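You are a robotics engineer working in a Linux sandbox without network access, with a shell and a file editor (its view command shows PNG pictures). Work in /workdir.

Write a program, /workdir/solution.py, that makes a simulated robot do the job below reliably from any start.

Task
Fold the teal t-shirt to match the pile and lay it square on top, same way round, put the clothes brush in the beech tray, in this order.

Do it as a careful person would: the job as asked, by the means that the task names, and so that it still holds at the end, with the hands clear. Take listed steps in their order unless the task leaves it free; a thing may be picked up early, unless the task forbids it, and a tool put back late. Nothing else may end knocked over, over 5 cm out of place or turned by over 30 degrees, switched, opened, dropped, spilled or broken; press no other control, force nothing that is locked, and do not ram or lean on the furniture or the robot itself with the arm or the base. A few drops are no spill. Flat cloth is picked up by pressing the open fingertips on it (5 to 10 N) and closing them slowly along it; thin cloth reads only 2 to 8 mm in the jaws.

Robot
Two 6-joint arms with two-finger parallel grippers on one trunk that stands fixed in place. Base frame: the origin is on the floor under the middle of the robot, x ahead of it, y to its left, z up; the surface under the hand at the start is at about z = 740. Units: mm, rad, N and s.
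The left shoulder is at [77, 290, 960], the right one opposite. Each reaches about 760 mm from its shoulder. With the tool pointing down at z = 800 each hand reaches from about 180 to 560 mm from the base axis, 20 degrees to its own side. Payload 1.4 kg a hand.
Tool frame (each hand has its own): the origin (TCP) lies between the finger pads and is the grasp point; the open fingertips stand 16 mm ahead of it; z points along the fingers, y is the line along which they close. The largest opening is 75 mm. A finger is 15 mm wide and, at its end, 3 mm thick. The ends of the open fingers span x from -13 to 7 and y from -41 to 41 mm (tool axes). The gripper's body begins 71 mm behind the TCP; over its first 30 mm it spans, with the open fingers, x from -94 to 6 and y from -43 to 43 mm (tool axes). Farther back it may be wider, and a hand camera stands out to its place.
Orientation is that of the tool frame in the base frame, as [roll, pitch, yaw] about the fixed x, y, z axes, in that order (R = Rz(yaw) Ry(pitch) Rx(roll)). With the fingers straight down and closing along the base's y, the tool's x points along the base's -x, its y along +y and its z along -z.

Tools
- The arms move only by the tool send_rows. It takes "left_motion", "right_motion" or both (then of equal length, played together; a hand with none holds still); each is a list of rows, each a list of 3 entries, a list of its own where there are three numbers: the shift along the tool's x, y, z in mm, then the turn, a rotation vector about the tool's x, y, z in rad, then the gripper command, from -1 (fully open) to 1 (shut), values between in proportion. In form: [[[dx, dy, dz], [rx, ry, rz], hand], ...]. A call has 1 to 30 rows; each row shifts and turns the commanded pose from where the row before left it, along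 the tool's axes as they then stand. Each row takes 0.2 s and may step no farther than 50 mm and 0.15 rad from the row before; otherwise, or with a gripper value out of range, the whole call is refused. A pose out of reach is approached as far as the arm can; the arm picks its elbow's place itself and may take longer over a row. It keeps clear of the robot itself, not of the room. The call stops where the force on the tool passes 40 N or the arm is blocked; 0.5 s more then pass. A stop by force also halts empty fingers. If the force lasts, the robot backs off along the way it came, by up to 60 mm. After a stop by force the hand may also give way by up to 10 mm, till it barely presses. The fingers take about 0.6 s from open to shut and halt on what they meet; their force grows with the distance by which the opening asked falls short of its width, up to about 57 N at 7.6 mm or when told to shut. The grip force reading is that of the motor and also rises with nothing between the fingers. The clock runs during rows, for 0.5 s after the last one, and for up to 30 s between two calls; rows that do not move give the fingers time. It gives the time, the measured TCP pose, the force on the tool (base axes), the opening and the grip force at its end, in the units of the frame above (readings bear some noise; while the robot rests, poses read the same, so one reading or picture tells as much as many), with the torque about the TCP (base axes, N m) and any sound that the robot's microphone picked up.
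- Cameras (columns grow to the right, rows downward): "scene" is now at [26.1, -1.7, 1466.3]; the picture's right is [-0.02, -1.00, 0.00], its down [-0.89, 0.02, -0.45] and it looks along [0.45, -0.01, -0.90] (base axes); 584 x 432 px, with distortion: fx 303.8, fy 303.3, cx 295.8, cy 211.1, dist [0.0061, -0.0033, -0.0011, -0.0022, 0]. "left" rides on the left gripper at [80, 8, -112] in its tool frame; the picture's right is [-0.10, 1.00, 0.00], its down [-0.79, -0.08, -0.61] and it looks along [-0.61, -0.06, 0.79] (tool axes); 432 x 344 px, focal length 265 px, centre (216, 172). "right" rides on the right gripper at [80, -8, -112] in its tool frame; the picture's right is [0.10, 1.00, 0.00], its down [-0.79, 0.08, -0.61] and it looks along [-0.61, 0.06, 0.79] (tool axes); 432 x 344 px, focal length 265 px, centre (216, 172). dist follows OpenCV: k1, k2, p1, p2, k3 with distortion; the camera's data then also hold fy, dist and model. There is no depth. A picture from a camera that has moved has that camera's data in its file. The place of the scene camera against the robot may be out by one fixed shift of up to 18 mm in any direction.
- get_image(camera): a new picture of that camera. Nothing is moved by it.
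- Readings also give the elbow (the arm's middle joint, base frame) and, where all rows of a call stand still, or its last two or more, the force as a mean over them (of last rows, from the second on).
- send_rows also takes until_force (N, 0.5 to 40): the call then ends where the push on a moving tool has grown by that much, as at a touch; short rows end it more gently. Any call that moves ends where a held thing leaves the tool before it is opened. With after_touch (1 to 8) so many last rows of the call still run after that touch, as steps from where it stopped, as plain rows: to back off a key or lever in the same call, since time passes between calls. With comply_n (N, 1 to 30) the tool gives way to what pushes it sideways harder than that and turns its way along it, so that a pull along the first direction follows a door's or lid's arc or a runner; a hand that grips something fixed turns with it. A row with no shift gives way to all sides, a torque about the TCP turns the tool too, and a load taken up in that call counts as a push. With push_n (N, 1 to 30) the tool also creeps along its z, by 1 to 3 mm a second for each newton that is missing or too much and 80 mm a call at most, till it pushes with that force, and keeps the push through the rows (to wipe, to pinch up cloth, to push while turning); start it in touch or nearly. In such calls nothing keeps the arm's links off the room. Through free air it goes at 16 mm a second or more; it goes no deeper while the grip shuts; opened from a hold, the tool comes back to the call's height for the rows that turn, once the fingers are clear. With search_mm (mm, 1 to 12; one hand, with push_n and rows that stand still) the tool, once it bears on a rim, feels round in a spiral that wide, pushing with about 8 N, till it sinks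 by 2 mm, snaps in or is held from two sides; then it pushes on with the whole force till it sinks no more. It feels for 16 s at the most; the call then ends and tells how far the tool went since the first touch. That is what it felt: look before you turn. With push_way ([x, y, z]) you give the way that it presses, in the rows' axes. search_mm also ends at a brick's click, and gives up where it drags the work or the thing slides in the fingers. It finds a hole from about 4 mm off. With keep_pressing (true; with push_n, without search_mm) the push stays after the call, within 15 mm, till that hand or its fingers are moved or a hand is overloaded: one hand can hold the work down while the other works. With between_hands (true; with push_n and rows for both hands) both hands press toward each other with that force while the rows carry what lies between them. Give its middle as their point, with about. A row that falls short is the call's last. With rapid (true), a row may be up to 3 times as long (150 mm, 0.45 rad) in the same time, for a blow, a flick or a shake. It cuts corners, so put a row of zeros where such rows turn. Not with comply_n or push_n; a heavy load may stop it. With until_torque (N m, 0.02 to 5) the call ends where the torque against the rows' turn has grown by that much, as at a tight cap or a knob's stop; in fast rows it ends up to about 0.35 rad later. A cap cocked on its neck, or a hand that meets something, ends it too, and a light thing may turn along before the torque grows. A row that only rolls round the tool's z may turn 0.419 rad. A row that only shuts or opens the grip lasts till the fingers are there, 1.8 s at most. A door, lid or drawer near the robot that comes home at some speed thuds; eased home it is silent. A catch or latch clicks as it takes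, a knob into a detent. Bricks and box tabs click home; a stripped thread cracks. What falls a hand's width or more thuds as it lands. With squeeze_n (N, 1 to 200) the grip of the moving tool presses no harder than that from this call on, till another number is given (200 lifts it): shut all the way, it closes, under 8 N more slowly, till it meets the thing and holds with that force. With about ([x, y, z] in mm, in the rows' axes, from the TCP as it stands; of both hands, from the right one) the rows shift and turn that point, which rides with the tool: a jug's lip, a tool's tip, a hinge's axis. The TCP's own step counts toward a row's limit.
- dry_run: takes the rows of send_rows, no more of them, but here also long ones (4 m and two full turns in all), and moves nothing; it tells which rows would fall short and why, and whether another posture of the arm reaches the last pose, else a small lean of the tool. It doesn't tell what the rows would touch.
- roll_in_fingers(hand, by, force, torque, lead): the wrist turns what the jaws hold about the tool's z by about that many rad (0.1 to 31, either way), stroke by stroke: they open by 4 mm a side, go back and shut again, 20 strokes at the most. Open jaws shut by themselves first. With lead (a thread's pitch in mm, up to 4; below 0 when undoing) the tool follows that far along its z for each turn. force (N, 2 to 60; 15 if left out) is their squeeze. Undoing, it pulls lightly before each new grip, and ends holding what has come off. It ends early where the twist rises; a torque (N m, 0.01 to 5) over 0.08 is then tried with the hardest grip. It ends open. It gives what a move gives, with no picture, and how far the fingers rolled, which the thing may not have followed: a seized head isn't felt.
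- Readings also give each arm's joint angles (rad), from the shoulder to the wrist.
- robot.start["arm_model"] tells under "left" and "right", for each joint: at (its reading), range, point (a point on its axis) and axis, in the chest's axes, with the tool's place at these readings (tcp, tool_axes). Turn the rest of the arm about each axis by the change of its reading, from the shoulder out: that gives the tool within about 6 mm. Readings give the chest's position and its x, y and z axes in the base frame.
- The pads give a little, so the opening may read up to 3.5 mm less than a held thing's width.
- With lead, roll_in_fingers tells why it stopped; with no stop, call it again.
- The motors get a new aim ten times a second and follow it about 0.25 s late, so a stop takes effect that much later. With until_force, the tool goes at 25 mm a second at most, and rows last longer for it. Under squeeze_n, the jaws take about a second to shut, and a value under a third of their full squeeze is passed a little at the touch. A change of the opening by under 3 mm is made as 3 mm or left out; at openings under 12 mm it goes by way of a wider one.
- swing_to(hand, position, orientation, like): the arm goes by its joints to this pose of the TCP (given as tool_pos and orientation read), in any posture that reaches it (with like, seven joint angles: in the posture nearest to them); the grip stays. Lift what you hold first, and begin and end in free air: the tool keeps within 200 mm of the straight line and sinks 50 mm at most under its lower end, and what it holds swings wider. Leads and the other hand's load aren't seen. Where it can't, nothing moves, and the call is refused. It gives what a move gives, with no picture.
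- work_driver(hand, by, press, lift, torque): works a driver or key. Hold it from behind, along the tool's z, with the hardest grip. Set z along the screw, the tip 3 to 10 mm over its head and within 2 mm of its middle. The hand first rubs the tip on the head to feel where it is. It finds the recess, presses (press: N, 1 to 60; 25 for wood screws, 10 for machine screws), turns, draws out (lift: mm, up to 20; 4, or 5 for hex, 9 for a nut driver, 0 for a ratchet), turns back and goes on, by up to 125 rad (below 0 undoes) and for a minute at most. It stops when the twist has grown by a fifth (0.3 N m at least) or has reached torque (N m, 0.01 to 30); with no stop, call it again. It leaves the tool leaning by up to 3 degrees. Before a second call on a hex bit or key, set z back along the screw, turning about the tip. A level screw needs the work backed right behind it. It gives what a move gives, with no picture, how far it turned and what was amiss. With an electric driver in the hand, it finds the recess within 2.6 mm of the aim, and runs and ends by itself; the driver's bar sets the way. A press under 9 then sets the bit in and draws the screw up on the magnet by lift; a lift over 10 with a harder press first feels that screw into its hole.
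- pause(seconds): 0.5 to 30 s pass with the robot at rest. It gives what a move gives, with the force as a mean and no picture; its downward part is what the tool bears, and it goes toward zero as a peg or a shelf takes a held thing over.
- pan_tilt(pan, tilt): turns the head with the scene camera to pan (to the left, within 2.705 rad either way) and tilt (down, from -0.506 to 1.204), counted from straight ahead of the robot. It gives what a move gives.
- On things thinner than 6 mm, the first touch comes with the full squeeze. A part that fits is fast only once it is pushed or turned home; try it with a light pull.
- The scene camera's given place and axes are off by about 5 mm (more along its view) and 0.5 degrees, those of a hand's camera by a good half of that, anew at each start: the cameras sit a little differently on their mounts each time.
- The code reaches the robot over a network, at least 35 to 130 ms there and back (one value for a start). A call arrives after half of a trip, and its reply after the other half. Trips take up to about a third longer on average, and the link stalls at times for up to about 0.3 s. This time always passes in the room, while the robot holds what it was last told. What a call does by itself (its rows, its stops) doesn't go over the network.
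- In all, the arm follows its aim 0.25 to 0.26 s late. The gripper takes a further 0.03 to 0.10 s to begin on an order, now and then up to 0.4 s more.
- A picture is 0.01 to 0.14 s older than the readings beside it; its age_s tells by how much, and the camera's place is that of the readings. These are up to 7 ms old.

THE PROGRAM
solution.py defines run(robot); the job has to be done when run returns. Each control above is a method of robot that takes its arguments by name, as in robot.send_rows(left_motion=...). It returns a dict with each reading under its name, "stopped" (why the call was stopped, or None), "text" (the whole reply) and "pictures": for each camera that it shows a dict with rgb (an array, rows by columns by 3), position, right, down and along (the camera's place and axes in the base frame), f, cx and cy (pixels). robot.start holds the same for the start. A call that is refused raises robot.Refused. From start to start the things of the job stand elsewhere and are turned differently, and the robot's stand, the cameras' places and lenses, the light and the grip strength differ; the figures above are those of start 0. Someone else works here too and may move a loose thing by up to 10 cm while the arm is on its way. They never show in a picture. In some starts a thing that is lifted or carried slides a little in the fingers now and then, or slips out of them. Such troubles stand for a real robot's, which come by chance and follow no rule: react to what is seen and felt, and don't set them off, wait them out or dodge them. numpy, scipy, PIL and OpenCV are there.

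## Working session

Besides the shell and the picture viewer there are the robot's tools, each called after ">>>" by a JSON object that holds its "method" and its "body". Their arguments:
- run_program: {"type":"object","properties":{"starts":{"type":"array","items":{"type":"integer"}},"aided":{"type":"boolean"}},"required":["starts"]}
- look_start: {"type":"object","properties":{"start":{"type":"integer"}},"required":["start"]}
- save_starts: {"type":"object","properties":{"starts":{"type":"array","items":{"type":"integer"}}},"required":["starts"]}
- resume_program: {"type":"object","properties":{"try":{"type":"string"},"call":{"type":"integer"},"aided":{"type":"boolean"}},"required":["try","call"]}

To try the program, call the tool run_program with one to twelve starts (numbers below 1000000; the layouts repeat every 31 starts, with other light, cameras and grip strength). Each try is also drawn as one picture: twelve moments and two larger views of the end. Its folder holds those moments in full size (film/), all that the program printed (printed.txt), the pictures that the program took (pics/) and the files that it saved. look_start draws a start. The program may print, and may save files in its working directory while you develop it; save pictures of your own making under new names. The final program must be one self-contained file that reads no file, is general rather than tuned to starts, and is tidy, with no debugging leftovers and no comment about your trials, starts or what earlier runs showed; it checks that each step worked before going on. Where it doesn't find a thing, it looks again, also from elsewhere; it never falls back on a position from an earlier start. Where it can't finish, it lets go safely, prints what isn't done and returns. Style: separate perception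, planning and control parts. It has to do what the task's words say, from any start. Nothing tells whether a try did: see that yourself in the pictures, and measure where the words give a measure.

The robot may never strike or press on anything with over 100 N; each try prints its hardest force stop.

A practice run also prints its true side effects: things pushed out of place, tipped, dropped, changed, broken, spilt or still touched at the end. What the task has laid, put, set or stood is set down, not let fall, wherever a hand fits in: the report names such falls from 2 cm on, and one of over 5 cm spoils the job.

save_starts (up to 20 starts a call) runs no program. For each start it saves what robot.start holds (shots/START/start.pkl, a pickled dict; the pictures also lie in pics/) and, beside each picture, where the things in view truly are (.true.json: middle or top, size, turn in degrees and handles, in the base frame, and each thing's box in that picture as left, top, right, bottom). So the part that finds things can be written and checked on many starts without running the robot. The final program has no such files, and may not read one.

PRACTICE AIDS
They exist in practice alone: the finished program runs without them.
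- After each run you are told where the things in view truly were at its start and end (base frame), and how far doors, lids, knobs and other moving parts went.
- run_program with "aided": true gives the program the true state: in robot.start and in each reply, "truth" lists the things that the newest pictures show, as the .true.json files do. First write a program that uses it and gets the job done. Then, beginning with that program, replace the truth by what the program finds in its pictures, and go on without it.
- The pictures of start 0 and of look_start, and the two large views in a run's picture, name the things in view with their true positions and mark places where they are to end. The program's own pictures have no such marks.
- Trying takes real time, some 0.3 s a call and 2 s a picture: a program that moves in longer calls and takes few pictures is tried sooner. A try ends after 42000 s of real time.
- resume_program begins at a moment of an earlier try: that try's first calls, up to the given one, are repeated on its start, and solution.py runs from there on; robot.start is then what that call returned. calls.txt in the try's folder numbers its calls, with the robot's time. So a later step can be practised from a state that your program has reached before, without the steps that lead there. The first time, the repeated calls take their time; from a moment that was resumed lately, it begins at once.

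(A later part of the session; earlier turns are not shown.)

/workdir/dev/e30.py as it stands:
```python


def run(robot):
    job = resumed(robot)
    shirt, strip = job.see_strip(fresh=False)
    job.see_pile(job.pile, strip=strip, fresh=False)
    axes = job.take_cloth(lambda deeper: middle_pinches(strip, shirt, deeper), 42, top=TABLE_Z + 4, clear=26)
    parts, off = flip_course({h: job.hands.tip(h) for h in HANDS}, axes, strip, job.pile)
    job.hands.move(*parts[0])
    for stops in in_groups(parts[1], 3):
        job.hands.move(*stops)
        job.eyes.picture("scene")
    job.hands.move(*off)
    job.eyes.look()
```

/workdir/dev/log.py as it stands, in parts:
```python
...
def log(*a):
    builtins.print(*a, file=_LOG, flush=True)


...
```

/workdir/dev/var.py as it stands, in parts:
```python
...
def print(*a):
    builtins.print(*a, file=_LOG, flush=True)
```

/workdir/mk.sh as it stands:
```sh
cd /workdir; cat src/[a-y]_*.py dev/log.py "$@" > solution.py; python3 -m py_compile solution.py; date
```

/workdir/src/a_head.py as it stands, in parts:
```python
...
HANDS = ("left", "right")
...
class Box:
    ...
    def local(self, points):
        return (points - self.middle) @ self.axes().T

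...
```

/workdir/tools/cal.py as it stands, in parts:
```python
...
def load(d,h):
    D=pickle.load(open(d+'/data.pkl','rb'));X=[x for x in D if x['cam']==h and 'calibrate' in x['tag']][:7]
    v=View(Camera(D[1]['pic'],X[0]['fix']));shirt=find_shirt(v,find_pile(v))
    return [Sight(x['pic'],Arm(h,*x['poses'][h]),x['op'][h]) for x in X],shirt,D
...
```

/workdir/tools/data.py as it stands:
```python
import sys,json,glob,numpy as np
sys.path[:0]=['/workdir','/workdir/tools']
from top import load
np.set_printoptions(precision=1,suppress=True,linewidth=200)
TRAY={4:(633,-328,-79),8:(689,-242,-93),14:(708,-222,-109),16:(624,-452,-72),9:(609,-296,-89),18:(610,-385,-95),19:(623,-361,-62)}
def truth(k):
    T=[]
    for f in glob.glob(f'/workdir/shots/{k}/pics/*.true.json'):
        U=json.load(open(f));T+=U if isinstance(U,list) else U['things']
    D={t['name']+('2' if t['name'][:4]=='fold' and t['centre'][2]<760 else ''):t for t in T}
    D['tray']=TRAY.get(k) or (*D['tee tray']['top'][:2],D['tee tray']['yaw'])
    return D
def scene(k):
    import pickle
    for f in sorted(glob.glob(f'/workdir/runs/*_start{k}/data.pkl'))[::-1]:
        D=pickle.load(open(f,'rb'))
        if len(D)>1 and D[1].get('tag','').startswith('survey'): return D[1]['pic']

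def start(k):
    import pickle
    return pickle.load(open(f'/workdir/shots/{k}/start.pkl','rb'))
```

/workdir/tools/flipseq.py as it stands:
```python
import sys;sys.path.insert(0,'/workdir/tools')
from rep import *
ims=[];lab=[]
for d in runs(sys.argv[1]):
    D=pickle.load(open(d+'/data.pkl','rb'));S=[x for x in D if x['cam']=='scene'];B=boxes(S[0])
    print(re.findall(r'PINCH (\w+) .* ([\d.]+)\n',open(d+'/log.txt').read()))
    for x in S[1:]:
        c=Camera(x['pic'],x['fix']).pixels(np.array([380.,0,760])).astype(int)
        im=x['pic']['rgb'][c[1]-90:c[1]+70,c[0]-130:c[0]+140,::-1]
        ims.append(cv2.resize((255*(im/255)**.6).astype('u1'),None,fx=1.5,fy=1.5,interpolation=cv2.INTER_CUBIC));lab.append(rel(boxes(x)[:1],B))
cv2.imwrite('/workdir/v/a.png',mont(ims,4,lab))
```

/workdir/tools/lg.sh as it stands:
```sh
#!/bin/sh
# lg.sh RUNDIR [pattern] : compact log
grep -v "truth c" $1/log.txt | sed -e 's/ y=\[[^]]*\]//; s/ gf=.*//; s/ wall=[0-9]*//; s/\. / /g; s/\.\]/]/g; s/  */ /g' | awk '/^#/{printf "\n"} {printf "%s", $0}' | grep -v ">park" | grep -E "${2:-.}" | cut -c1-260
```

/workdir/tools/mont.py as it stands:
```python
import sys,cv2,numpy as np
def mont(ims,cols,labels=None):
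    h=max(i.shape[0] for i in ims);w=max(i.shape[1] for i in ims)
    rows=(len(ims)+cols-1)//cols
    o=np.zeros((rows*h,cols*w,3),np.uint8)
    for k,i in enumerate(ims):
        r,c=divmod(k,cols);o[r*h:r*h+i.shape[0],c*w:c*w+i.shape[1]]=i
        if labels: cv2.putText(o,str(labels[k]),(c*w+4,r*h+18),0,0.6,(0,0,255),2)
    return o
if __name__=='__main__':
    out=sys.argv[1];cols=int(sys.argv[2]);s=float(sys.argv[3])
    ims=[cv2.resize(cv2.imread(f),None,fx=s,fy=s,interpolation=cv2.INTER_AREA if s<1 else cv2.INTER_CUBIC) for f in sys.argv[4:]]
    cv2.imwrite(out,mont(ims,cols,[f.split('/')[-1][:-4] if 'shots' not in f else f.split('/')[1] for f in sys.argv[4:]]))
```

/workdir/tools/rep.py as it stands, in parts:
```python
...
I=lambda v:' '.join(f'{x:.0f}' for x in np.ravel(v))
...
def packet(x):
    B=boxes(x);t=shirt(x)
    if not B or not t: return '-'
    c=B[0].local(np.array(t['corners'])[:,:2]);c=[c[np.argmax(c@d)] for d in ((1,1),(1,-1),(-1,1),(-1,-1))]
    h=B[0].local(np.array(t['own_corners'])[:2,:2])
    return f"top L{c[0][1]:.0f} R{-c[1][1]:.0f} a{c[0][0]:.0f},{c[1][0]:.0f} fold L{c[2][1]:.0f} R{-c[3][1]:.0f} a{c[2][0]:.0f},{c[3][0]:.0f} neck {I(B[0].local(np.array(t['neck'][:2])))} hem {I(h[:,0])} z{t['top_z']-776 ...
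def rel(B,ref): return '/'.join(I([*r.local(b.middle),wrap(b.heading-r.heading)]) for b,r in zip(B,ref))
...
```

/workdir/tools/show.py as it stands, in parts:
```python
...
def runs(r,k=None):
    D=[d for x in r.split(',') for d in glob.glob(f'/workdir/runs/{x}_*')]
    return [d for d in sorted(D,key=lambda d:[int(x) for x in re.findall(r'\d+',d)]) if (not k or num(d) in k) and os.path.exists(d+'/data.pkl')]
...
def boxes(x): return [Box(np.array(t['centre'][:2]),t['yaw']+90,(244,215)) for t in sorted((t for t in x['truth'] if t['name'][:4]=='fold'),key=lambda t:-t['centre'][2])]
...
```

>>> {"method": "run_program", "body": {"starts": [11,14,13,2,3,5,7,93,124,155,45,42], "aided": true}}

```text
start 11: the program ran to its end; ended at 297 s after 143 calls; force stops 0; side effects: none; picture: runs/044_start11/film.png
truly, at the start (base frame, mm): teal t-shirt middle [516.0, 96.0, 747.0], its own corners (two of the hem, then the upper outer ends) [[355.0, 260.0, 742.0], [332.0, -24.0, 742.0], [546.0, -144.0, 742.0], [632.0, 320.0, 742.0]], the middle of its top edge [705.0, 65.0, 746.0], 67% lying open; clothes brush middle [431.0, 441.0, 756.0], turned -138.0 degrees; tee tray top [664.0, -284.0, 745.0], turned -102.0 degrees; folded teal t-shirt middle [411.0, -302.0, 771.0], turned -91.0 degrees; folded teal t-shirt middle [408.0, -300.0, 750.0], turned -93.0 degrees
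truly, at the end (base frame, mm): teal t-shirt middle [412.0, -310.0, 792.0], its own corners (two of the hem, then the upper outer ends) [[516.0, -267.0, 794.0], [512.0, -365.0, 790.0], [459.0, -279.0, 789.0], [475.0, -357.0, 796.0]], the middle of its top edge [531.0, -317.0, 774.0], 29% lying open; clothes brush middle [665.0, -291.0, 761.0], turned 165.0 degrees; tee tray top [664.0, -284.0, 745.0], turned -102.0 degrees; folded teal t-shirt middle [406.0, -305.0, 771.0], turned -93.0 degrees; folded teal t-shirt middle [425.0, -300.0, 750.0], turned -88.0 degrees

start 14: the program ran to its end; ended at 263 s after 131 calls; force stops 0; side effects: none; picture: runs/044_start14/film.png
truly, at the start (base frame, mm): teal t-shirt middle [453.0, 79.0, 747.0], its own corners (two of the hem, then the upper outer ends) [[290.0, 241.0, 742.0], [270.0, -43.0, 742.0], [486.0, -160.0, 742.0], [566.0, 304.0, 742.0]], the middle of its top edge [642.0, 50.0, 746.0], 66% lying open; clothes brush middle [371.0, 373.0, 756.0], turned -37.0 degrees; folded teal t-shirt middle [361.0, -311.0, 771.0], turned -89.0 degrees; folded teal t-shirt middle [358.0, -307.0, 750.0], turned -91.0 degrees; wheel knob middle [470.0, 580.0, 749.0], turned -90.0 degrees
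truly, at the end (base frame, mm): teal t-shirt middle [358.0, -300.0, 793.0], its own corners (two of the hem, then the upper outer ends) [[460.0, -274.0, 792.0], [463.0, -350.0, 790.0], [407.0, -246.0, 791.0], [419.0, -349.0, 799.0]], the middle of its top edge [480.0, -299.0, 783.0], 27% lying open; clothes brush middle [712.0, -205.0, 761.0], turned -19.0 degrees; tee tray top [708.0, -222.0, 745.0], turned -109.0 degrees; folded teal t-shirt middle [368.0, -300.0, 771.0], turned -87.0 degrees; folded teal t-shirt middle [376.0, -296.0, 750.0], turned -87.0 degrees

start 13: the program ran to its end; ended at 276 s after 137 calls; force stops 0; side effects: none; picture: runs/044_start13/film.png
truly, at the start (base frame, mm): teal t-shirt middle [429.0, 52.0, 747.0], its own corners (two of the hem, then the upper outer ends) [[267.0, 215.0, 742.0], [246.0, -69.0, 742.0], [461.0, -188.0, 742.0], [543.0, 277.0, 742.0]], the middle of its top edge [618.0, 22.0, 746.0], 67% lying open; clothes brush middle [400.0, 425.0, 756.0], turned -41.0 degrees; tee tray top [651.0, -310.0, 745.0], turned -110.0 degrees; folded teal t-shirt middle [361.0, -343.0, 771.0], turned -87.0 degrees; folded teal t-shirt middle [360.0, -338.0, 750.0], turned -90.0 degrees
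truly, at the end (base frame, mm): teal t-shirt middle [363.0, -338.0, 793.0], its own corners (two of the hem, then the upper outer ends) [[454.0, -292.0, 789.0], [465.0, -371.0, 789.0], [410.0, -275.0, 791.0], [421.0, -396.0, 797.0]], the middle of its top edge [494.0, -345.0, 781.0], 29% lying open; clothes brush middle [660.0, -301.0, 761.0], turned -25.0 degrees; tee tray top [651.0, -310.0, 745.0], turned -110.0 degrees; folded teal t-shirt middle [370.0, -336.0, 771.0], turned -85.0 degrees; folded teal t-shirt middle [380.0, -330.0, 750.0], turned -85.0 degrees; wheel knob middle [470.0, 530.0, 749.0], turned -90.0 degrees

start 2: the program ran to its end; ended at 293 s after 149 calls; force stops 0; side effects: none; picture: runs/044_start2/film.png
truly, at the start (base frame, mm): teal t-shirt middle [422.0, 66.0, 747.0], its own corners (two of the hem, then the upper outer ends) [[260.0, 229.0, 742.0], [238.0, -55.0, 742.0], [453.0, -174.0, 742.0], [537.0, 290.0, 742.0]], the middle of its top edge [611.0, 35.0, 746.0], 67% lying open; clothes brush middle [289.0, 319.0, 756.0], turned -147.0 degrees; tee tray top [524.0, -376.0, 745.0], turned -88.0 degrees; folded teal t-shirt middle [313.0, -376.0, 771.0], turned -87.0 degrees; folded teal t-shirt middle [311.0, -371.0, 750.0], turned -90.0 degrees; beech tray middle [524.0, -376.0, 752.0], turned -88.0 degrees
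truly, at the end (base frame, mm): teal t-shirt middle [311.0, -356.0, 794.0], its own corners (two of the hem, then the upper outer ends) [[407.0, -326.0, 789.0], [413.0, -406.0, 789.0], [349.0, -294.0, 791.0], [369.0, -401.0, 798.0]], the middle of its top edge [438.0, -347.0, 783.0], 28% lying open; clothes brush middle [524.0, -384.0, 761.0], turned -177.0 degrees; tee tray top [524.0, -376.0, 745.0], turned -88.0 degrees; folded teal t-shirt middle [341.0, -358.0, 750.0], turned -85.0 degrees; wheel knob middle [420.0, 530.0, 749.0], turned -90.0 degrees; beech tray middle [524.0, -376.0, 752.0], turned -88.0 degrees; yellow slider middle [422.0, 602.0, 757.0], turned -102.0 degrees

start 3: the program ran to its end; ended at 270 s after 134 calls; force stops 0; side effects: none; picture: runs/044_start3/film.png
truly, at the start (base frame, mm): teal t-shirt middle [497.0, 57.0, 747.0], its own corners (two of the hem, then the upper outer ends) [[337.0, 222.0, 742.0], [312.0, -61.0, 742.0], [525.0, -183.0, 742.0], [614.0, 280.0, 742.0]], the middle of its top edge [686.0, 24.0, 746.0], 67% lying open; clothes brush middle [392.0, 383.0, 756.0], turned 70.0 degrees; tee tray top [750.0, -297.0, 745.0], turned -105.0 degrees; folded teal t-shirt middle [411.0, -357.0, 771.0], turned -89.0 degrees; folded teal t-shirt middle [408.0, -353.0, 750.0], turned -91.0 degrees
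truly, at the end (base frame, mm): teal t-shirt middle [412.0, -351.0, 793.0], its own corners (two of the hem, then the upper outer ends) [[518.0, -324.0, 790.0], [523.0, -389.0, 790.0], [458.0, -297.0, 791.0], [469.0, -400.0, 795.0]], the middle of its top edge [531.0, -350.0, 783.0], 27% lying open; clothes brush middle [764.0, -293.0, 761.0], turned 167.0 degrees; tee tray top [750.0, -297.0, 745.0], turned -105.0 degrees; folded teal t-shirt middle [422.0, -352.0, 771.0], turned -87.0 degrees; folded teal t-shirt middle [428.0, -348.0, 750.0], turned -87.0 degrees; wheel knob middle [520.0, 530.0, 749.0], turned -90.0 degrees

start 5: the program ran to its end; ended at 292 s after 143 calls; force stops 0; side effects: none; picture: runs/044_start5/film.png
truly, at the start (base frame, mm): teal t-shirt middle [434.0, 87.0, 747.0], its own corners (two of the hem, then the upper outer ends) [[270.0, 249.0, 742.0], [252.0, -36.0, 742.0], [468.0, -152.0, 743.0], [546.0, 312.0, 743.0]], the middle of its top edge [623.0, 59.0, 746.0], 67% lying open; clothes brush middle [455.0, 420.0, 756.0], turned 103.0 degrees; tee tray top [617.0, -215.0, 745.0], turned -110.0 degrees; folded teal t-shirt middle [361.0, -311.0, 771.0], turned -89.0 degrees; folded teal t-shirt middle [358.0, -307.0, 750.0], turned -91.0 degrees
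truly, at the end (base frame, mm): teal t-shirt middle [347.0, -310.0, 793.0], its own corners (two of the hem, then the upper outer ends) [[450.0, -282.0, 789.0], [452.0, -342.0, 790.0], [386.0, -261.0, 791.0], [402.0, -368.0, 798.0]], the middle of its top edge [474.0, -309.0, 784.0], 28% lying open; clothes brush middle [610.0, -222.0, 764.0], turned 161.0 degrees; tee tray top [617.0, -215.0, 745.0], turned -110.0 degrees; folded teal t-shirt middle [361.0, -306.0, 771.0], turned -88.0 degrees; folded teal t-shirt middle [370.0, -301.0, 750.0], turned -87.0 degrees; wheel knob middle [470.0, 580.0, 749.0], turned -90.0 degrees

start 7: the program ran to its end; ended at 280 s after 137 calls; force stops 0; side effects: none; picture: runs/044_start7/film.png
truly, at the start (base frame, mm): teal t-shirt middle [425.0, 80.0, 747.0], its own corners (two of the hem, then the upper outer ends) [[264.0, 245.0, 742.0], [239.0, -38.0, 743.0], [454.0, -159.0, 744.0], [541.0, 303.0, 743.0]], the middle of its top edge [614.0, 46.0, 746.0], 66% lying open; clothes brush middle [424.0, 396.0, 756.0], turned 6.0 degrees; tee tray top [550.0, -203.0, 745.0], turned -100.0 degrees; wheel knob middle [420.0, 580.0, 749.0], turned -90.0 degrees; folded teal t-shirt middle [307.0, -304.0, 771.0], turned -89.0 degrees; folded teal t-shirt middle [304.0, -301.0, 750.0], turned -92.0 degrees; yellow slider middle [422.0, 652.0, 757.0], turned -102.0 degrees; red slider middle [422.0, 735.0, 757.0], turned -82.0 degrees; stop peg middle [495.0, 680.0, 755.0], turned -90.0 degrees; beech tray middle [550.0, -203.0, 752.0], turned -100.0 degrees; blue slider middle [422.0, 818.0, 757.0], turned -85.0 degrees
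truly, at the end (base frame, mm): teal t-shirt middle [308.0, -295.0, 794.0], its own corners (two of the hem, then the upper outer ends) [[404.0, -281.0, 790.0], [406.0, -326.0, 789.0], [350.0, -235.0, 792.0], [364.0, -355.0, 798.0]], the middle of its top edge [436.0, -293.0, 783.0], 27% lying open; clothes brush middle [548.0, -190.0, 761.0], turned -8.0 degrees; tee tray top [550.0, -203.0, 745.0], turned -100.0 degrees; folded teal t-shirt middle [321.0, -298.0, 771.0], turned -90.0 degrees; folded teal t-shirt middle [328.0, -296.0, 750.0], turned -89.0 degrees; wheel knob middle [420.0, 580.0, 749.0], turned -90.0 degrees; beech tray middle [550.0, -203.0, 752.0], turned -100.0 degrees

start 93: the program ran to its end; ended at 277 s after 138 calls; force stops 0; side effects: none; picture: runs/044_start93/film.png
truly, at the start (base frame, mm): teal t-shirt middle [384.0, 37.0, 747.0], its own corners (two of the hem, then the upper outer ends) [[220.0, 198.0, 742.0], [202.0, -86.0, 742.0], [418.0, -202.0, 743.0], [496.0, 262.0, 743.0]], the middle of its top edge [573.0, 9.0, 746.0], 67% lying open; clothes brush middle [303.0, 333.0, 756.0], turned 114.0 degrees; tee tray top [519.0, -367.0, 745.0], turned -95.0 degrees; folded teal t-shirt middle [306.0, -395.0, 771.0], turned -91.0 degrees; folded teal t-shirt middle [303.0, -392.0, 750.0], turned -93.0 degrees; beech tray middle [519.0, -367.0, 752.0], turned -95.0 degrees
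truly, at the end (base frame, mm): teal t-shirt middle [294.0, -392.0, 793.0], its own corners (two of the hem, then the upper outer ends) [[399.0, -373.0, 790.0], [393.0, -468.0, 789.0], [331.0, -327.0, 791.0], [346.0, -456.0, 796.0]], the middle of its top edge [423.0, -391.0, 783.0], 28% lying open; clothes brush middle [519.0, -377.0, 761.0], turned -4.0 degrees; tee tray top [519.0, -367.0, 745.0], turned -95.0 degrees; folded teal t-shirt middle [311.0, -390.0, 771.0], turned -88.0 degrees; folded teal t-shirt middle [316.0, -388.0, 750.0], turned -89.0 degrees; beech tray middle [519.0, -367.0, 752.0], turned -95.0 degrees; wheel knob middle [420.0, 530.0, 749.0], turned -90.0 degrees

start 124: the program ran to its end; ended at 299 s after 146 calls; force stops 0; side effects: none; picture: runs/044_start124/film.png
truly, at the start (base frame, mm): teal t-shirt middle [384.0, 37.0, 747.0], its own corners (two of the hem, then the upper outer ends) [[220.0, 198.0, 742.0], [202.0, -86.0, 742.0], [418.0, -202.0, 743.0], [496.0, 262.0, 743.0]], the middle of its top edge [573.0, 9.0, 746.0], 67% lying open; clothes brush middle [303.0, 333.0, 756.0], turned 114.0 degrees; tee tray top [519.0, -367.0, 745.0], turned -95.0 degrees; folded teal t-shirt middle [306.0, -395.0, 771.0], turned -91.0 degrees; folded teal t-shirt middle [303.0, -392.0, 750.0], turned -93.0 degrees; beech tray middle [519.0, -367.0, 752.0], turned -95.0 degrees; wheel knob middle [420.0, 530.0, 749.0], turned -90.0 degrees
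truly, at the end (base frame, mm): teal t-shirt middle [315.0, -389.0, 794.0], its own corners (two of the hem, then the upper outer ends) [[418.0, -365.0, 790.0], [434.0, -419.0, 787.0], [349.0, -324.0, 791.0], [368.0, -450.0, 796.0]], the middle of its top edge [435.0, -388.0, 782.0], 26% lying open; clothes brush middle [517.0, -378.0, 761.0], turned -5.0 degrees; tee tray top [519.0, -367.0, 745.0], turned -95.0 degrees; folded teal t-shirt middle [310.0, -385.0, 771.0], turned -90.0 degrees; folded teal t-shirt middle [334.0, -382.0, 750.0], turned -88.0 degrees; beech tray middle [519.0, -367.0, 752.0], turned -95.0 degrees; wheel knob middle [420.0, 530.0, 749.0], turned -90.0 degrees; yellow slider middle [422.0, 602.0, 757.0], turned -102.0 degrees

start 155: the program ran to its end; ended at 296 s after 149 calls; force stops 0; side effects: none; picture: runs/044_start155/film.png
truly, at the start (base frame, mm): teal t-shirt middle [384.0, 37.0, 747.0], its own corners (two of the hem, then the upper outer ends) [[220.0, 198.0, 742.0], [202.0, -86.0, 742.0], [418.0, -202.0, 743.0], [496.0, 262.0, 743.0]], the middle of its top edge [573.0, 9.0, 746.0], 67% lying open; clothes brush middle [303.0, 333.0, 756.0], turned 114.0 degrees; tee tray top [519.0, -367.0, 745.0], turned -95.0 degrees; folded teal t-shirt middle [306.0, -395.0, 771.0], turned -91.0 degrees; folded teal t-shirt middle [303.0, -392.0, 750.0], turned -93.0 degrees; beech tray middle [519.0, -367.0, 752.0], turned -95.0 degrees
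truly, at the end (base frame, mm): teal t-shirt middle [307.0, -388.0, 794.0], its own corners (two of the hem, then the upper outer ends) [[406.0, -367.0, 790.0], [414.0, -442.0, 786.0], [363.0, -319.0, 791.0], [357.0, -450.0, 797.0]], the middle of its top edge [433.0, -390.0, 783.0], 27% lying open; clothes brush middle [521.0, -373.0, 761.0], turned -3.0 degrees; tee tray top [519.0, -367.0, 745.0], turned -95.0 degrees; folded teal t-shirt middle [318.0, -388.0, 771.0], turned -88.0 degrees; folded teal t-shirt middle [323.0, -386.0, 750.0], turned -89.0 degrees; beech tray middle [519.0, -367.0, 752.0], turned -95.0 degrees; wheel knob middle [420.0, 530.0, 749.0], turned -90.0 degrees

start 45: the program ran to its end; ended at 260 s after 130 calls; force stops 0; side effects: none; picture: runs/044_start45/film.png
truly, at the start (base frame, mm): teal t-shirt middle [453.0, 79.0, 747.0], its own corners (two of the hem, then the upper outer ends) [[290.0, 241.0, 742.0], [270.0, -43.0, 742.0], [486.0, -160.0, 742.0], [566.0, 304.0, 742.0]], the middle of its top edge [642.0, 50.0, 746.0], 66% lying open; clothes brush middle [371.0, 373.0, 756.0], turned -37.0 degrees; tee tray top [708.0, -222.0, 745.0], turned -109.0 degrees; folded teal t-shirt middle [361.0, -311.0, 771.0], turned -89.0 degrees; folded teal t-shirt middle [358.0, -307.0, 750.0], turned -91.0 degrees; wheel knob middle [470.0, 580.0, 749.0], turned -90.0 degrees
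truly, at the end (base frame, mm): teal t-shirt middle [357.0, -308.0, 793.0], its own corners (two of the hem, then the upper outer ends) [[465.0, -267.0, 790.0], [469.0, -354.0, 791.0], [394.0, -250.0, 791.0], [414.0, -364.0, 797.0]], the middle of its top edge [480.0, -320.0, 784.0], 28% lying open; clothes brush middle [727.0, -197.0, 761.0], turned -24.0 degrees; tee tray top [708.0, -222.0, 745.0], turned -109.0 degrees; folded teal t-shirt middle [373.0, -303.0, 771.0], turned -87.0 degrees; folded teal t-shirt middle [381.0, -299.0, 750.0], turned -87.0 degrees

start 42: the program ran to its end; ended at 287 s after 135 calls; force stops 0; side effects: none; picture: runs/044_start42/film.png
truly, at the start (base frame, mm): teal t-shirt middle [516.0, 96.0, 747.0], its own corners (two of the hem, then the upper outer ends) [[355.0, 260.0, 742.0], [332.0, -24.0, 742.0], [546.0, -144.0, 742.0], [632.0, 320.0, 742.0]], the middle of its top edge [705.0, 64.0, 746.0], 67% lying open; clothes brush middle [431.0, 441.0, 756.0], turned -138.0 degrees; folded teal t-shirt middle [411.0, -302.0, 771.0], turned -91.0 degrees; folded teal t-shirt middle [408.0, -300.0, 750.0], turned -93.0 degrees
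truly, at the end (base frame, mm): teal t-shirt middle [405.0, -300.0, 793.0], its own corners (two of the hem, then the upper outer ends) [[519.0, -275.0, 786.0], [517.0, -364.0, 789.0], [441.0, -230.0, 796.0], [460.0, -367.0, 796.0]], the middle of its top edge [528.0, -311.0, 783.0], 27% lying open; clothes brush middle [663.0, -288.0, 761.0], turned 165.0 degrees; tee tray top [664.0, -284.0, 745.0], turned -102.0 degrees; folded teal t-shirt middle [414.0, -302.0, 771.0], turned -89.0 degrees; folded teal t-shirt middle [417.0, -300.0, 750.0], turned -89.0 degrees
```

```bash
cd /workdir; python3 tools/rep.py 044; python3 tools/show.py 044 laid,end -s 0.75
```

```text
2: r2.9 l2.9 l2.2 r2.9 l4.6 | strip 83 105 94 83 gap 21 | top L117 R91 a85,104 fold L101 R81 a-126,-117 neck 107 11 hem 77 79 z43
      berth 7 3 -3 drag 0 0 0 back 6 200 6/6 204 11 end 20 11 0/30 13 5 brush 8 -0 0 0 
3: r5.0 l2.2 l6.4 r3.1 | strip 104 89 104 99 gap 27 | top L99 R113 a101,96 fold L97 R85 a-116,-118 neck 109 -4 hem 97 99 z37
      berth 6 2 -4 drag 0 0 0 back -11 164 -1/-10 163 1 end 11 5 2/20 5 4 brush -7 12 0 0 
5: r4.7 l2.7 l2.3 r5.5 l5.5 | strip 98 97 101 95 gap 23 | top L102 R108 a99,106 fold L88 R95 a-120,-116 neck 113 -7 hem 90 90 z38
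      berth 5 1 -4 drag 0 0 0 back 3 122 0/9 122 2 end 0 5 1/12 6 4 brush 9 -4 3 74 
7: r5.0 l2.5 l5.7 r3.1 | strip 106 83 94 88 gap 25 | top L107 R98 a102,109 fold L92 R90 a-130,-110 neck 115 5 hem 83 85 z44
      berth 6 6 -4 drag -0 1 0 back 18 111 2/24 114 5 end 14 6 -1/24 6 3 brush -12 -4 0 0 
11: r1.8 r3.0 l2.7 l2.1 r4.2 l5.4 | strip 106 82 112 98 gap 21 | top L109 R113 a112,123 fold L91 R106 a-103,-90 neck 125 -5 hem 108 109 z38
      berth 4 -0 -4 drag -16 1 -5 back -21 97 -5/-6 98 2 end -5 -3 -2/17 1 5 brush 7 2 0 0 
13: r2.9 l2.9 l2.2 r4.0 l4.7 | strip 98 89 96 76 gap 19 | top L92 R113 a115,111 fold L102 R87 a-106,-111 neck 123 -20 hem 88 92 z38
      berth 6 -1 -4 drag 0 0 1 back 8 154 -3/9 152 1 end 9 7 2/20 8 5 brush -12 5 0 0 
14: r3.4 l2.2 l3.8 r2.9 | strip 99 89 101 102 gap 28 | top L106 R108 a99,103 fold L94 R87 a-116,-118 neck 112 -5 hem 93 92 z37
      berth 6 0 -3 drag 0 0 0 back 7 114 1/14 114 3 end 7 11 2/18 11 4 brush -17 -2 0 0 
42: r4.8 l1.9 l5.1 r4.2 | strip 92 92 102 97 gap 24 | top L97 R104 a107,104 fold L100 R84 a-105,-111 neck 114 -11 hem 105 102 z41
      berth 5 0 -3 drag 0 0 0 back -12 95 -2/-11 93 0 end 3 0 2/9 0 4 brush 4 -0 0 0 
45: r3.3 l2.5 l4.6 r4.0 | strip 107 83 105 98 gap 27 | top L87 R115 a104,94 fold L92 R96 a-125,-113 neck 106 -23 hem 94 93 z43
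      berth 4 2 -4 drag -0 1 0 back 5 113 -1/9 112 1 end 12 8 2/23 8 4 brush -30 10 0 0 
93: r3.2 l2.7 l5.2 r3.8 | strip 88 91 92 111 gap 34 | top L96 R101 a105,104 fold L99 R86 a-111,-118 neck 112 -5 hem 89 79 z41
      berth 6 4 -3 drag 0 0 0 back 13 205 1/12 206 3 end 5 5 3/13 5 4 brush 10 1 0 0 
124: r3.1 l2.8 l3.9 r3.1 | strip 102 89 92 92 gap 25 | top L101 R100 a108,126 fold L85 R102 a-105,-79 neck 125 -3 hem 108 124 z43
      berth 6 2 -3 drag -17 2 -4 back 2 206 2/22 210 6 end 4 10 1/30 12 5 brush 11 -1 0 0 
155: r3.0 l2.7 l3.3 r3.0 | strip 106 82 97 82 gap 27 | top L95 R108 a108,105 fold L97 R82 a-117,-112 neck 115 -6 hem 89 94 z39
      berth 7 7 -4 drag 0 0 0 back 14 202 1/13 202 3 end 12 7 3/20 7 4 brush 6 3 0 0 
```

View /workdir/v/a.png

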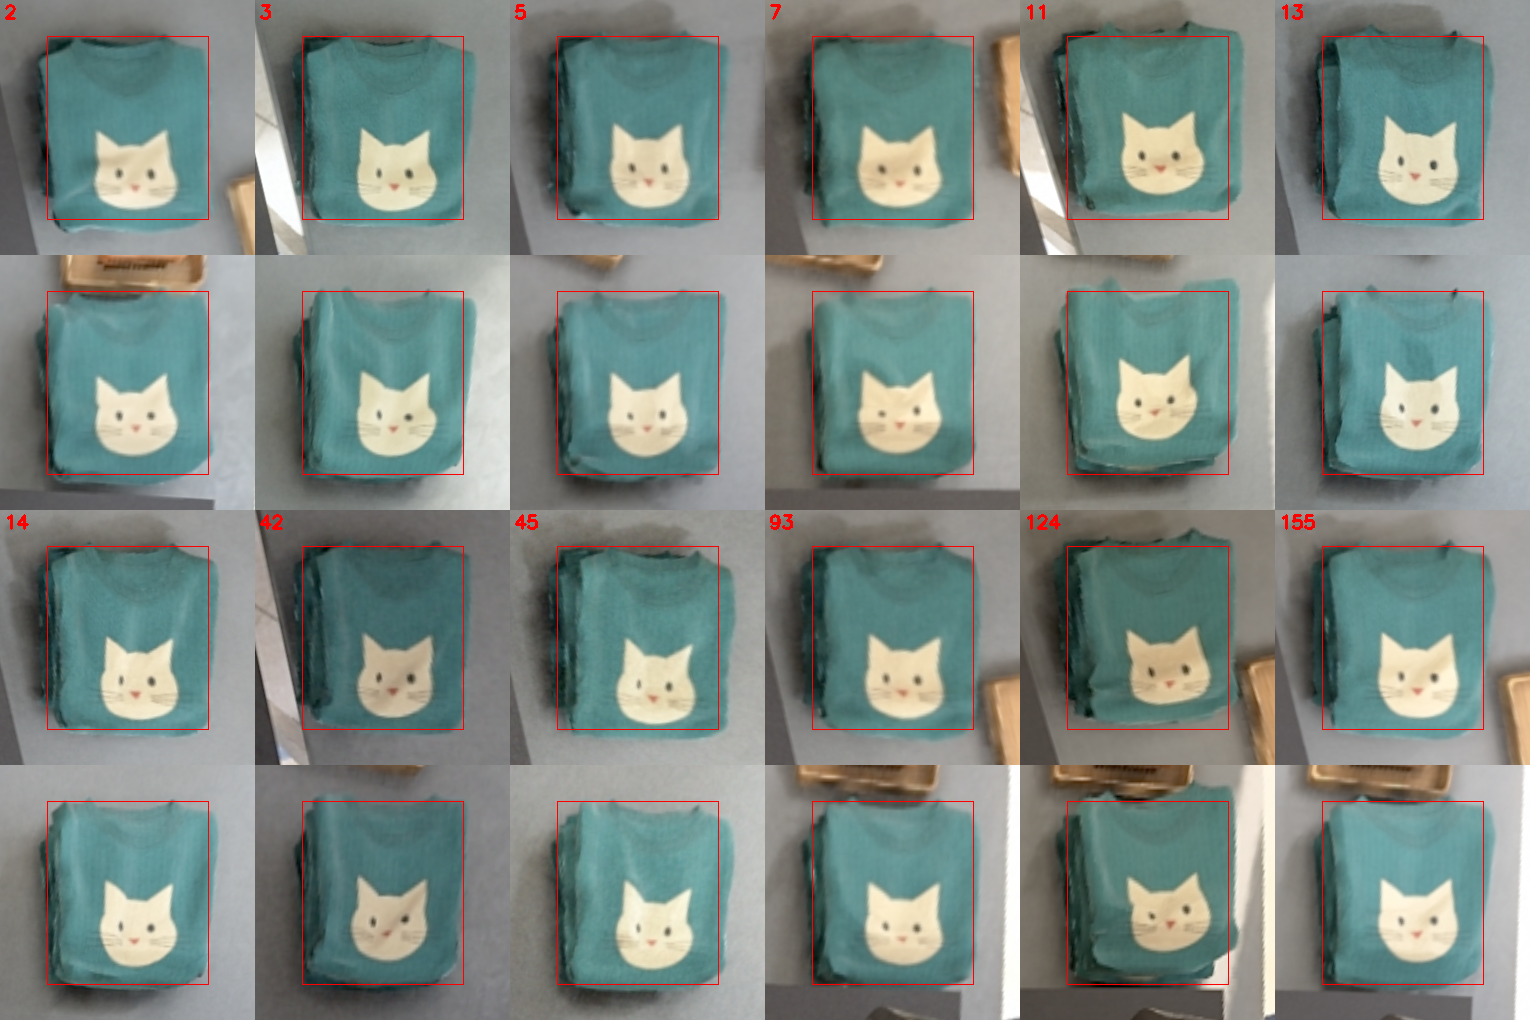

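```bash
cd /workdir; cp -r src dev/src_044; python3 - <<'E'
import sys;sys.path.insert(0,'/workdir/tools')
from rep import *
for k in (5,45):
  D=pickle.load(open(f'runs/044_start{k}/data.pkl','rb'));last=None
  for x in D:
    b=[t for t in x['truth'] if t['name']=='clothes brush']
    if b and (b[0]['centre'],b[0]['tilt'])!=last: last=(b[0]['centre'],b[0]['tilt']);print(k,x['n'],x['cam'],x['tag'],last,b[0]['yaw'])
E
sh tools/lg.sh runs/044_start5 "put_brush" | tail -22 | sed -e 's/put_brush_in_tray>//; s/truth folded [^]]*\] [-0-9.]*//g' | cut -c1-150;  python3 tools/res.py 044 berth 11 124; sh mk.sh dev/state.py dev/e30.py
```

```text
5 1 scene survey ([455.0, 420.0, 756.0], 0) 103.0
5 36 left survey>shift_brush>grasp_brush ([437.0, 407.0, 756.0], 0) 102.0
5 44 scene survey ([284.0, 480.0, 760.0], 90) 178.0
5 53 scene survey ([286.0, 523.0, 760.0], 90) 171.0
5 130 scene put_brush_in_tray ([401.0, -4.0, 760.0], 90) 89.0
5 137 right put_brush_in_tray>shift_brush ([613.0, -222.0, 804.0], 80) -178.0
5 142 scene put_brush_in_tray ([610.0, -222.0, 764.0], 74) 161.0
45 1 scene survey ([371.0, 373.0, 756.0], 0) -37.0
45 44 scene survey ([286.0, 535.0, 756.0], 0) -11.0
45 116 scene put_brush_in_tray ([401.0, -2.0, 756.0], 0) -90.0
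45 124 right put_brush_in_tray>shift_brush ([710.0, -203.0, 818.0], 27) -22.0
45 129 scene put_brush_in_tray ([727.0, -197.0, 761.0], 0) -24.0
#120 shift_brush>grasp_brush t=252.4  l tip=[295 525 823] err=[ 2 -2 1] rot=0 z=[ 0 0 -1] F=[-1 -4 0] op=74.9
#121 pic left shift_brush>grasp_brush NOTE find_brush Box(np.array([293., 528]), 80.4, (118, 43))
#122 shift_brush>grasp_brush>lower t=255.0  l tip=[293 526 753] err=[-0 -1 1] rot=1 z=[-0 -0 -1] F=[-0 0 2] op=74.9
#123 shift_brush>grasp_brush t=256.8  l tip=[293 526 753] err=[-0 -1 1] rot=0 z=[ 0 -0 -1] F=[ 1 -1 1] op=31.2
#124 shift_brush t=259.2  l tip=[325 376 769] err=[ 2 -3 1] rot=0 z=[-0 -0.01 -1 ] F=[ 2 1 -1] op=31.2
#125 shift_brush t=261.6  l tip=[361 188 768] err=[-0 -1 -0] rot=0 z=[-0.01 -0 -1 ] F=[-4 0 0] op=31.2
#126 shift_brush t=264.1  l tip=[401 -2 770] err=[ 1 -2 1] rot=0 z=[-0 -0 -1] F=[ 3 -1 -0] op=31.2
#127 shift_brush>lower t=265.1  l tip=[401 -2 757] err=[ 1 -2 4] rot=0 z=[-0 -0 -1] F=[ 0 -0 0] op=31.2
#128 shift_brush>let_go t=267.3  l tip=[399 0 823] err=[-1 0 -0] rot=0 z=[-0.01 0 -1 ] F=[-0 1 -1] op=56.6
#130 pic scene put_brush_in_tray   NOTE find_brush Box(np.array([398., -11]), -1.2, (118, 43)) SEEN brush Box(np.array([398., -11]), -1.2, (118, 43)) 
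#131 shift_brush>grasp_brush t=273.9  r tip=[391 -12 817] err=[-0 -1 -5] rot=1 z=[ 0.11 -0.01 -0.99] F=[-4 -5 -0] op=74.9
#132 pic right shift_brush>grasp_brush NOTE find_brush Box(np.array([406., -7]), -0.3, (118, 43))
#133 shift_brush>grasp_brush>lower t=276.4  r tip=[407 -6 750] err=[ 0 1 -2] rot=1 z=[ 0.11 -0.01 -0.99] F=[-2 -1 0] op=74.9
#134 shift_brush>grasp_brush t=278.4  r tip=[409 -5 750] err=[ 3 2 -2] rot=1 z=[ 0.12 -0 -0.99] F=[ 1 0 -0] op=31.2
#135 shift_brush t=280.9  r tip=[498 -95 785] err=[ 0 -1 -5] rot=1 z=[ 0.11 0.04 -0.99] F=[-6 -3 -1] op=31.2
#136 shift_brush t=283.1  r tip=[ 618 -211 794] err=[ 3 1 -4] rot=1 z=[ 0.22 0.14 -0.97] F=[-1 0 -0] op=31.2
#137 pic right shift_brush NOTE follow_tray Box(np.array([614., -212]), 73.9, (191, 102))
#138 shift_brush t=284.0  r tip=[ 619 -211 791] err=[ 4 1 -1] rot=1 z=[ 0.21 0.14 -0.97] F=[-4 -0 -0] op=31.2
#139 shift_brush>lower t=285.6  r tip=[ 617 -214 758] err=[ 3 -2 -0] rot=1 z=[ 0.2 0.13 -0.97] F=[4 1 0] op=31.2
#140 shift_brush>let_go t=288.0  r tip=[ 610 -217 826] err=[ 2 -0 -2] rot=1 z=[ 0.21 0.14 -0.97] F=[10 2 -0] op=56.6
#142 pic scene put_brush_in_tray   NOTE find_brush Box(np.array([625., -226]), 73.8, (118, 43)) SEEN brush Box(np.array([625., -226]), 73.8, (118, 43)
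/workdir/runs/044_start11 call 84 168.9
/workdir/runs/044_start124 call 88 165.2
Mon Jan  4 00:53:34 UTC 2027
```

```bash
cd /workdir && sh tools/lg.sh runs/044_start5 "survey" | tail -19 | sed -e 's/survey>//; s/truth folded [^]]*\] [-0-9.]*//g' | cut -c1-170; python3 - <<'E'
import sys;sys.path.insert(0,'/workdir/tools')
from rep import *
for d in runs('040,041,042,044'):
    D=pickle.load(open(d+'/data.pkl','rb'));L=open(d+'/log.txt').read()
    T=[t['tilt'] for x in D if x['cam']=='scene' for t in x['truth'] if t['name']=='clothes brush']
    lost=[(re.findall(r'^(\d+) (\S+)',b)[0],re.findall(r'tip=\[(.*?)\]',b)[0]) for b in L.split('\n#') if re.match(r'\d+ \S*shift_brush t',b) and 'op=0.0' in b]
    if max(T)>5 or lost: print(d[-13:],T[-1],lost[:1])
E
```

```text
#32 pic left calibrate_hands>calibrate NOTE cal left [-3 3 -3] [ 3 1 -1] [-1 -1 -1] True
#34 pic scene calibrate_hands>see_shirt   SEEN t-shirt ndarray NOTE find_brush Box(np.array([450., 420]), 12.8, (118, 43)) SEEN brush Box(np.array([450., 420]), 12.8, (11
#35 shift_brush>grasp_brush t=52.6  l tip=[451 418 822] err=[ 1 -2 -0] rot=0 z=[ 0 -0 -1] F=[-4 -2 0] op=74.5
#36 pic left shift_brush>grasp_brush NOTE find_brush Box(np.array([434., 413]), 7.7, (118, 43))
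#37 shift_brush>grasp_brush>lower t=55.4  l tip=[439 405 758] err=[ 5 -8 6] rot=2 z=[ 0.02 -0.03 -1 ] F=[-1 -0 2] op=74.5
#38 shift_brush>grasp_brush t=57.2  l tip=[433 410 750] err=[-1 -3 -2] rot=0 z=[-0 -0.01 -1 ] F=[-1 -0 1] op=32.0
#39 shift_brush t=59.9  l tip=[368 465 763] err=[ 0 1 -2] rot=0 z=[-0.01 0 -1 ] F=[ 3 2 -2] op=32.0
#40 shift_brush t=62.5  l tip=[285 529 762] err=[-1 -1 -2] rot=1 z=[-0.01 0 -1 ] F=[ 2 3 -2] op=32.0
#41 shift_brush>lower t=63.5  l tip=[286 532 752] err=[0 2 2] rot=1 z=[ 0.01 0.02 -1 ] F=[0 0 1] op=32.0
#42 shift_brush>let_go t=65.7  l tip=[285 530 820] err=[-1 -1 1] rot=1 z=[ 0 0 -1] F=[ 1 -0 -1] op=56.9
#44 pic scene survey   NOTE find_brush Box(np.array([293., 485]), 87.7, (118, 43)) SEEN brush Box(np.array([293., 485]), 87.7, (118, 43))
#45 shift_brush>grasp_brush t=72.7  l tip=[292 486 822] err=[-1 1 0] rot=0 z=[-0 0 -1] F=[-2 -2 -0] op=73.7
#46 pic left shift_brush>grasp_brush NOTE find_brush Box(np.array([292., 486]), 87.2, (118, 43))
#47 shift_brush>grasp_brush>lower t=75.3  l tip=[290 485 753] err=[-2 -1 1] rot=0 z=[-0.01 -0 -1 ] F=[-1 0 2] op=73.7
#48 shift_brush>grasp_brush t=77.1  l tip=[290 486 753] err=[-2 -1 1] rot=0 z=[-0.01 0 -1 ] F=[-1 0 1] op=31.2
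#49 shift_brush t=78.7  l tip=[284 527 766] err=[-2 -3 -1] rot=0 z=[-0.01 -0 -1 ] F=[-2 -2 -1] op=31.2
#50 shift_brush>lower t=79.7  l tip=[286 530 753] err=[ 0 -0 1] rot=0 z=[-0 0 -1] F=[0 0 0] op=31.2
#51 shift_brush>let_go t=81.8  l tip=[285 529 823] err=[-1 -1 0] rot=0 z=[ 0 0.01 -1 ] F=[ 0 -0 -1] op=56.9
#53 pic scene survey   NOTE find_brush Box(np.array([294., 528]), 82.1, (118, 43)) SEEN brush Box(np.array([294., 528]), 82.1, (118, 43)) SEEN t-shirt ndarray
s/040_start10 0 [(('110', 'put_brush_in_tray>shift_brush'), '394.  26. 792.')]
s/042_start16 0 [(('39', 'survey>shift_brush'), '382. 409. 791.')]
ns/044_start5 74 []
```

>>> {"method": "resume_program", "body": {"try": "044_start11", "call": 84, "aided": true}}

```text
start 11: the program crashed; ended at 180 s after 6 calls; force stops 0; side effects: tee pile was pushed out of place; cat tee is still touched; picture: runs/045_start11/film.png
truly, at the start (base frame, mm): teal t-shirt middle [516.0, 96.0, 747.0], its own corners (two of the hem, then the upper outer ends) [[355.0, 260.0, 742.0], [332.0, -24.0, 742.0], [546.0, -144.0, 742.0], [632.0, 320.0, 742.0]], the middle of its top edge [705.0, 65.0, 746.0], 67% lying open; clothes brush middle [431.0, 441.0, 756.0], turned -138.0 degrees; tee tray top [664.0, -284.0, 745.0], turned -102.0 degrees; folded teal t-shirt middle [411.0, -302.0, 771.0], turned -91.0 degrees; folded teal t-shirt middle [408.0, -300.0, 750.0], turned -93.0 degrees
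truly, at the end (base frame, mm): teal t-shirt middle [442.0, 203.0, 746.0], its own corners (two of the hem, then the upper outer ends) [[365.0, -16.0, 741.0], [456.0, -36.0, 742.0], [409.0, 300.0, 741.0], [527.0, 315.0, 753.0]], the middle of its top edge [476.0, 404.0, 742.0], 49% lying open; clothes brush middle [295.0, 529.0, 756.0], turned -12.0 degrees; tee tray top [664.0, -284.0, 745.0], turned -102.0 degrees; folded teal t-shirt middle [365.0, -177.0, 750.0], turned -16.0 degrees; folded teal t-shirt middle [364.0, -181.0, 771.0], turned -12.0 degrees
Traceback (most recent call last):
  File "solution.py", line 1620, in run
    parts, off = flip_course({h: job.hands.tip(h) for h in HANDS}, axes, strip, job.pile)
                 ~~~~~~~~~~~^^^^^^^^^^^^^^^^^^^^^^^^^^^^^^^^^^^^^^^^^^^^^^^^^^^^^^^^^^^^^
TypeError: flip_course() missing 1 required positional argument: 'pile'
```

```bash
cd /workdir && sed -i 's/axes, strip, job.pile)/axes, {h: job.hands.opening(h) for h in HANDS}, strip, job.pile)/; s/deeper), 42, top/deeper), 42, BOTH_LAYERS, top/; s/for stops in in_groups(parts\[1\], 3):/for stops in [parts[1][:14]] + in_groups(parts[1][14:], 2):/' dev/e30.py; sh mk.sh dev/state.py dev/e30.py
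```

```text
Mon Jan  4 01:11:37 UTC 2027
```

>>> {"method": "resume_program", "body": {"try": "044_start11", "call": 84, "aided": true}}

```text
start 11: the program ran to its end; ended at 208 s after 28 calls; force stops 0; side effects: tee pile was pushed out of place; picture: runs/046_start11/film.png
truly, at the start (base frame, mm): teal t-shirt middle [516.0, 96.0, 747.0], its own corners (two of the hem, then the upper outer ends) [[355.0, 260.0, 742.0], [332.0, -24.0, 742.0], [546.0, -144.0, 742.0], [632.0, 320.0, 742.0]], the middle of its top edge [705.0, 65.0, 746.0], 67% lying open; clothes brush middle [431.0, 441.0, 756.0], turned -138.0 degrees; tee tray top [664.0, -284.0, 745.0], turned -102.0 degrees; folded teal t-shirt middle [411.0, -302.0, 771.0], turned -91.0 degrees; folded teal t-shirt middle [408.0, -300.0, 750.0], turned -93.0 degrees
truly, at the end (base frame, mm): teal t-shirt middle [365.0, -196.0, 792.0], its own corners (two of the hem, then the upper outer ends) [[358.0, -92.0, 798.0], [456.0, -111.0, 792.0], [344.0, -148.0, 796.0], [425.0, -151.0, 794.0]], the middle of its top edge [386.0, -77.0, 783.0], 29% lying open; clothes brush middle [295.0, 529.0, 756.0], turned -12.0 degrees; tee tray top [664.0, -284.0, 745.0], turned -102.0 degrees; folded teal t-shirt middle [364.0, -181.0, 771.0], turned -12.0 degrees; folded teal t-shirt middle [365.0, -177.0, 750.0], turned -16.0 degrees
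```

```bash
cd /workdir; cat > tools/steps.py <<'E'
"""steps.py RUN: per picture in a stepwise flip: hand share and height, top box shift; then the packet"""
import sys;sys.path.insert(0,'/workdir/tools')
from rep import *
for d in runs(sys.argv[1]):
    D=pickle.load(open(d+'/data.pkl','rb'));S=[x for x in D if x['cam']=='scene'];B=boxes(S[0])
    print(d[-12:],re.findall(r'PINCH (\w+) .* ([\d.]+)\n',open(d+'/log.txt').read()))
    print(' | '.join(I([117-B[0].local(np.mean([x['poses'][h][0][:2] for h in HANDS],0))[0],np.mean([x['poses'][h][0][2] for h in HANDS])-778])+': '+rel(boxes(x)[:1],B) for x in S[1:]));print(packet(S[-1]))
E
python3 tools/steps.py 046;python3 tools/flipseq.py 046
```

```text
/046_start11 [('left', '2.4'), ('right', '5.4')]
-6 97: 0 0 0 | 13 106: 0 0 0 | 49 120: 0 0 0 | 86 134: 0 0 0 | 123 136: 0 0 0 | 160 116: 0 0 0 | 186 82: 0 0 0 | 209 56: 0 0 0 | 228 20: 0 0 0 | -51 312: 0 0 0
top L110 R107 a93,98 fold L99 R97 a-113,-121 neck 106 0 hem 86 88 z40
[('left', '2.4'), ('right', '5.4')]
```

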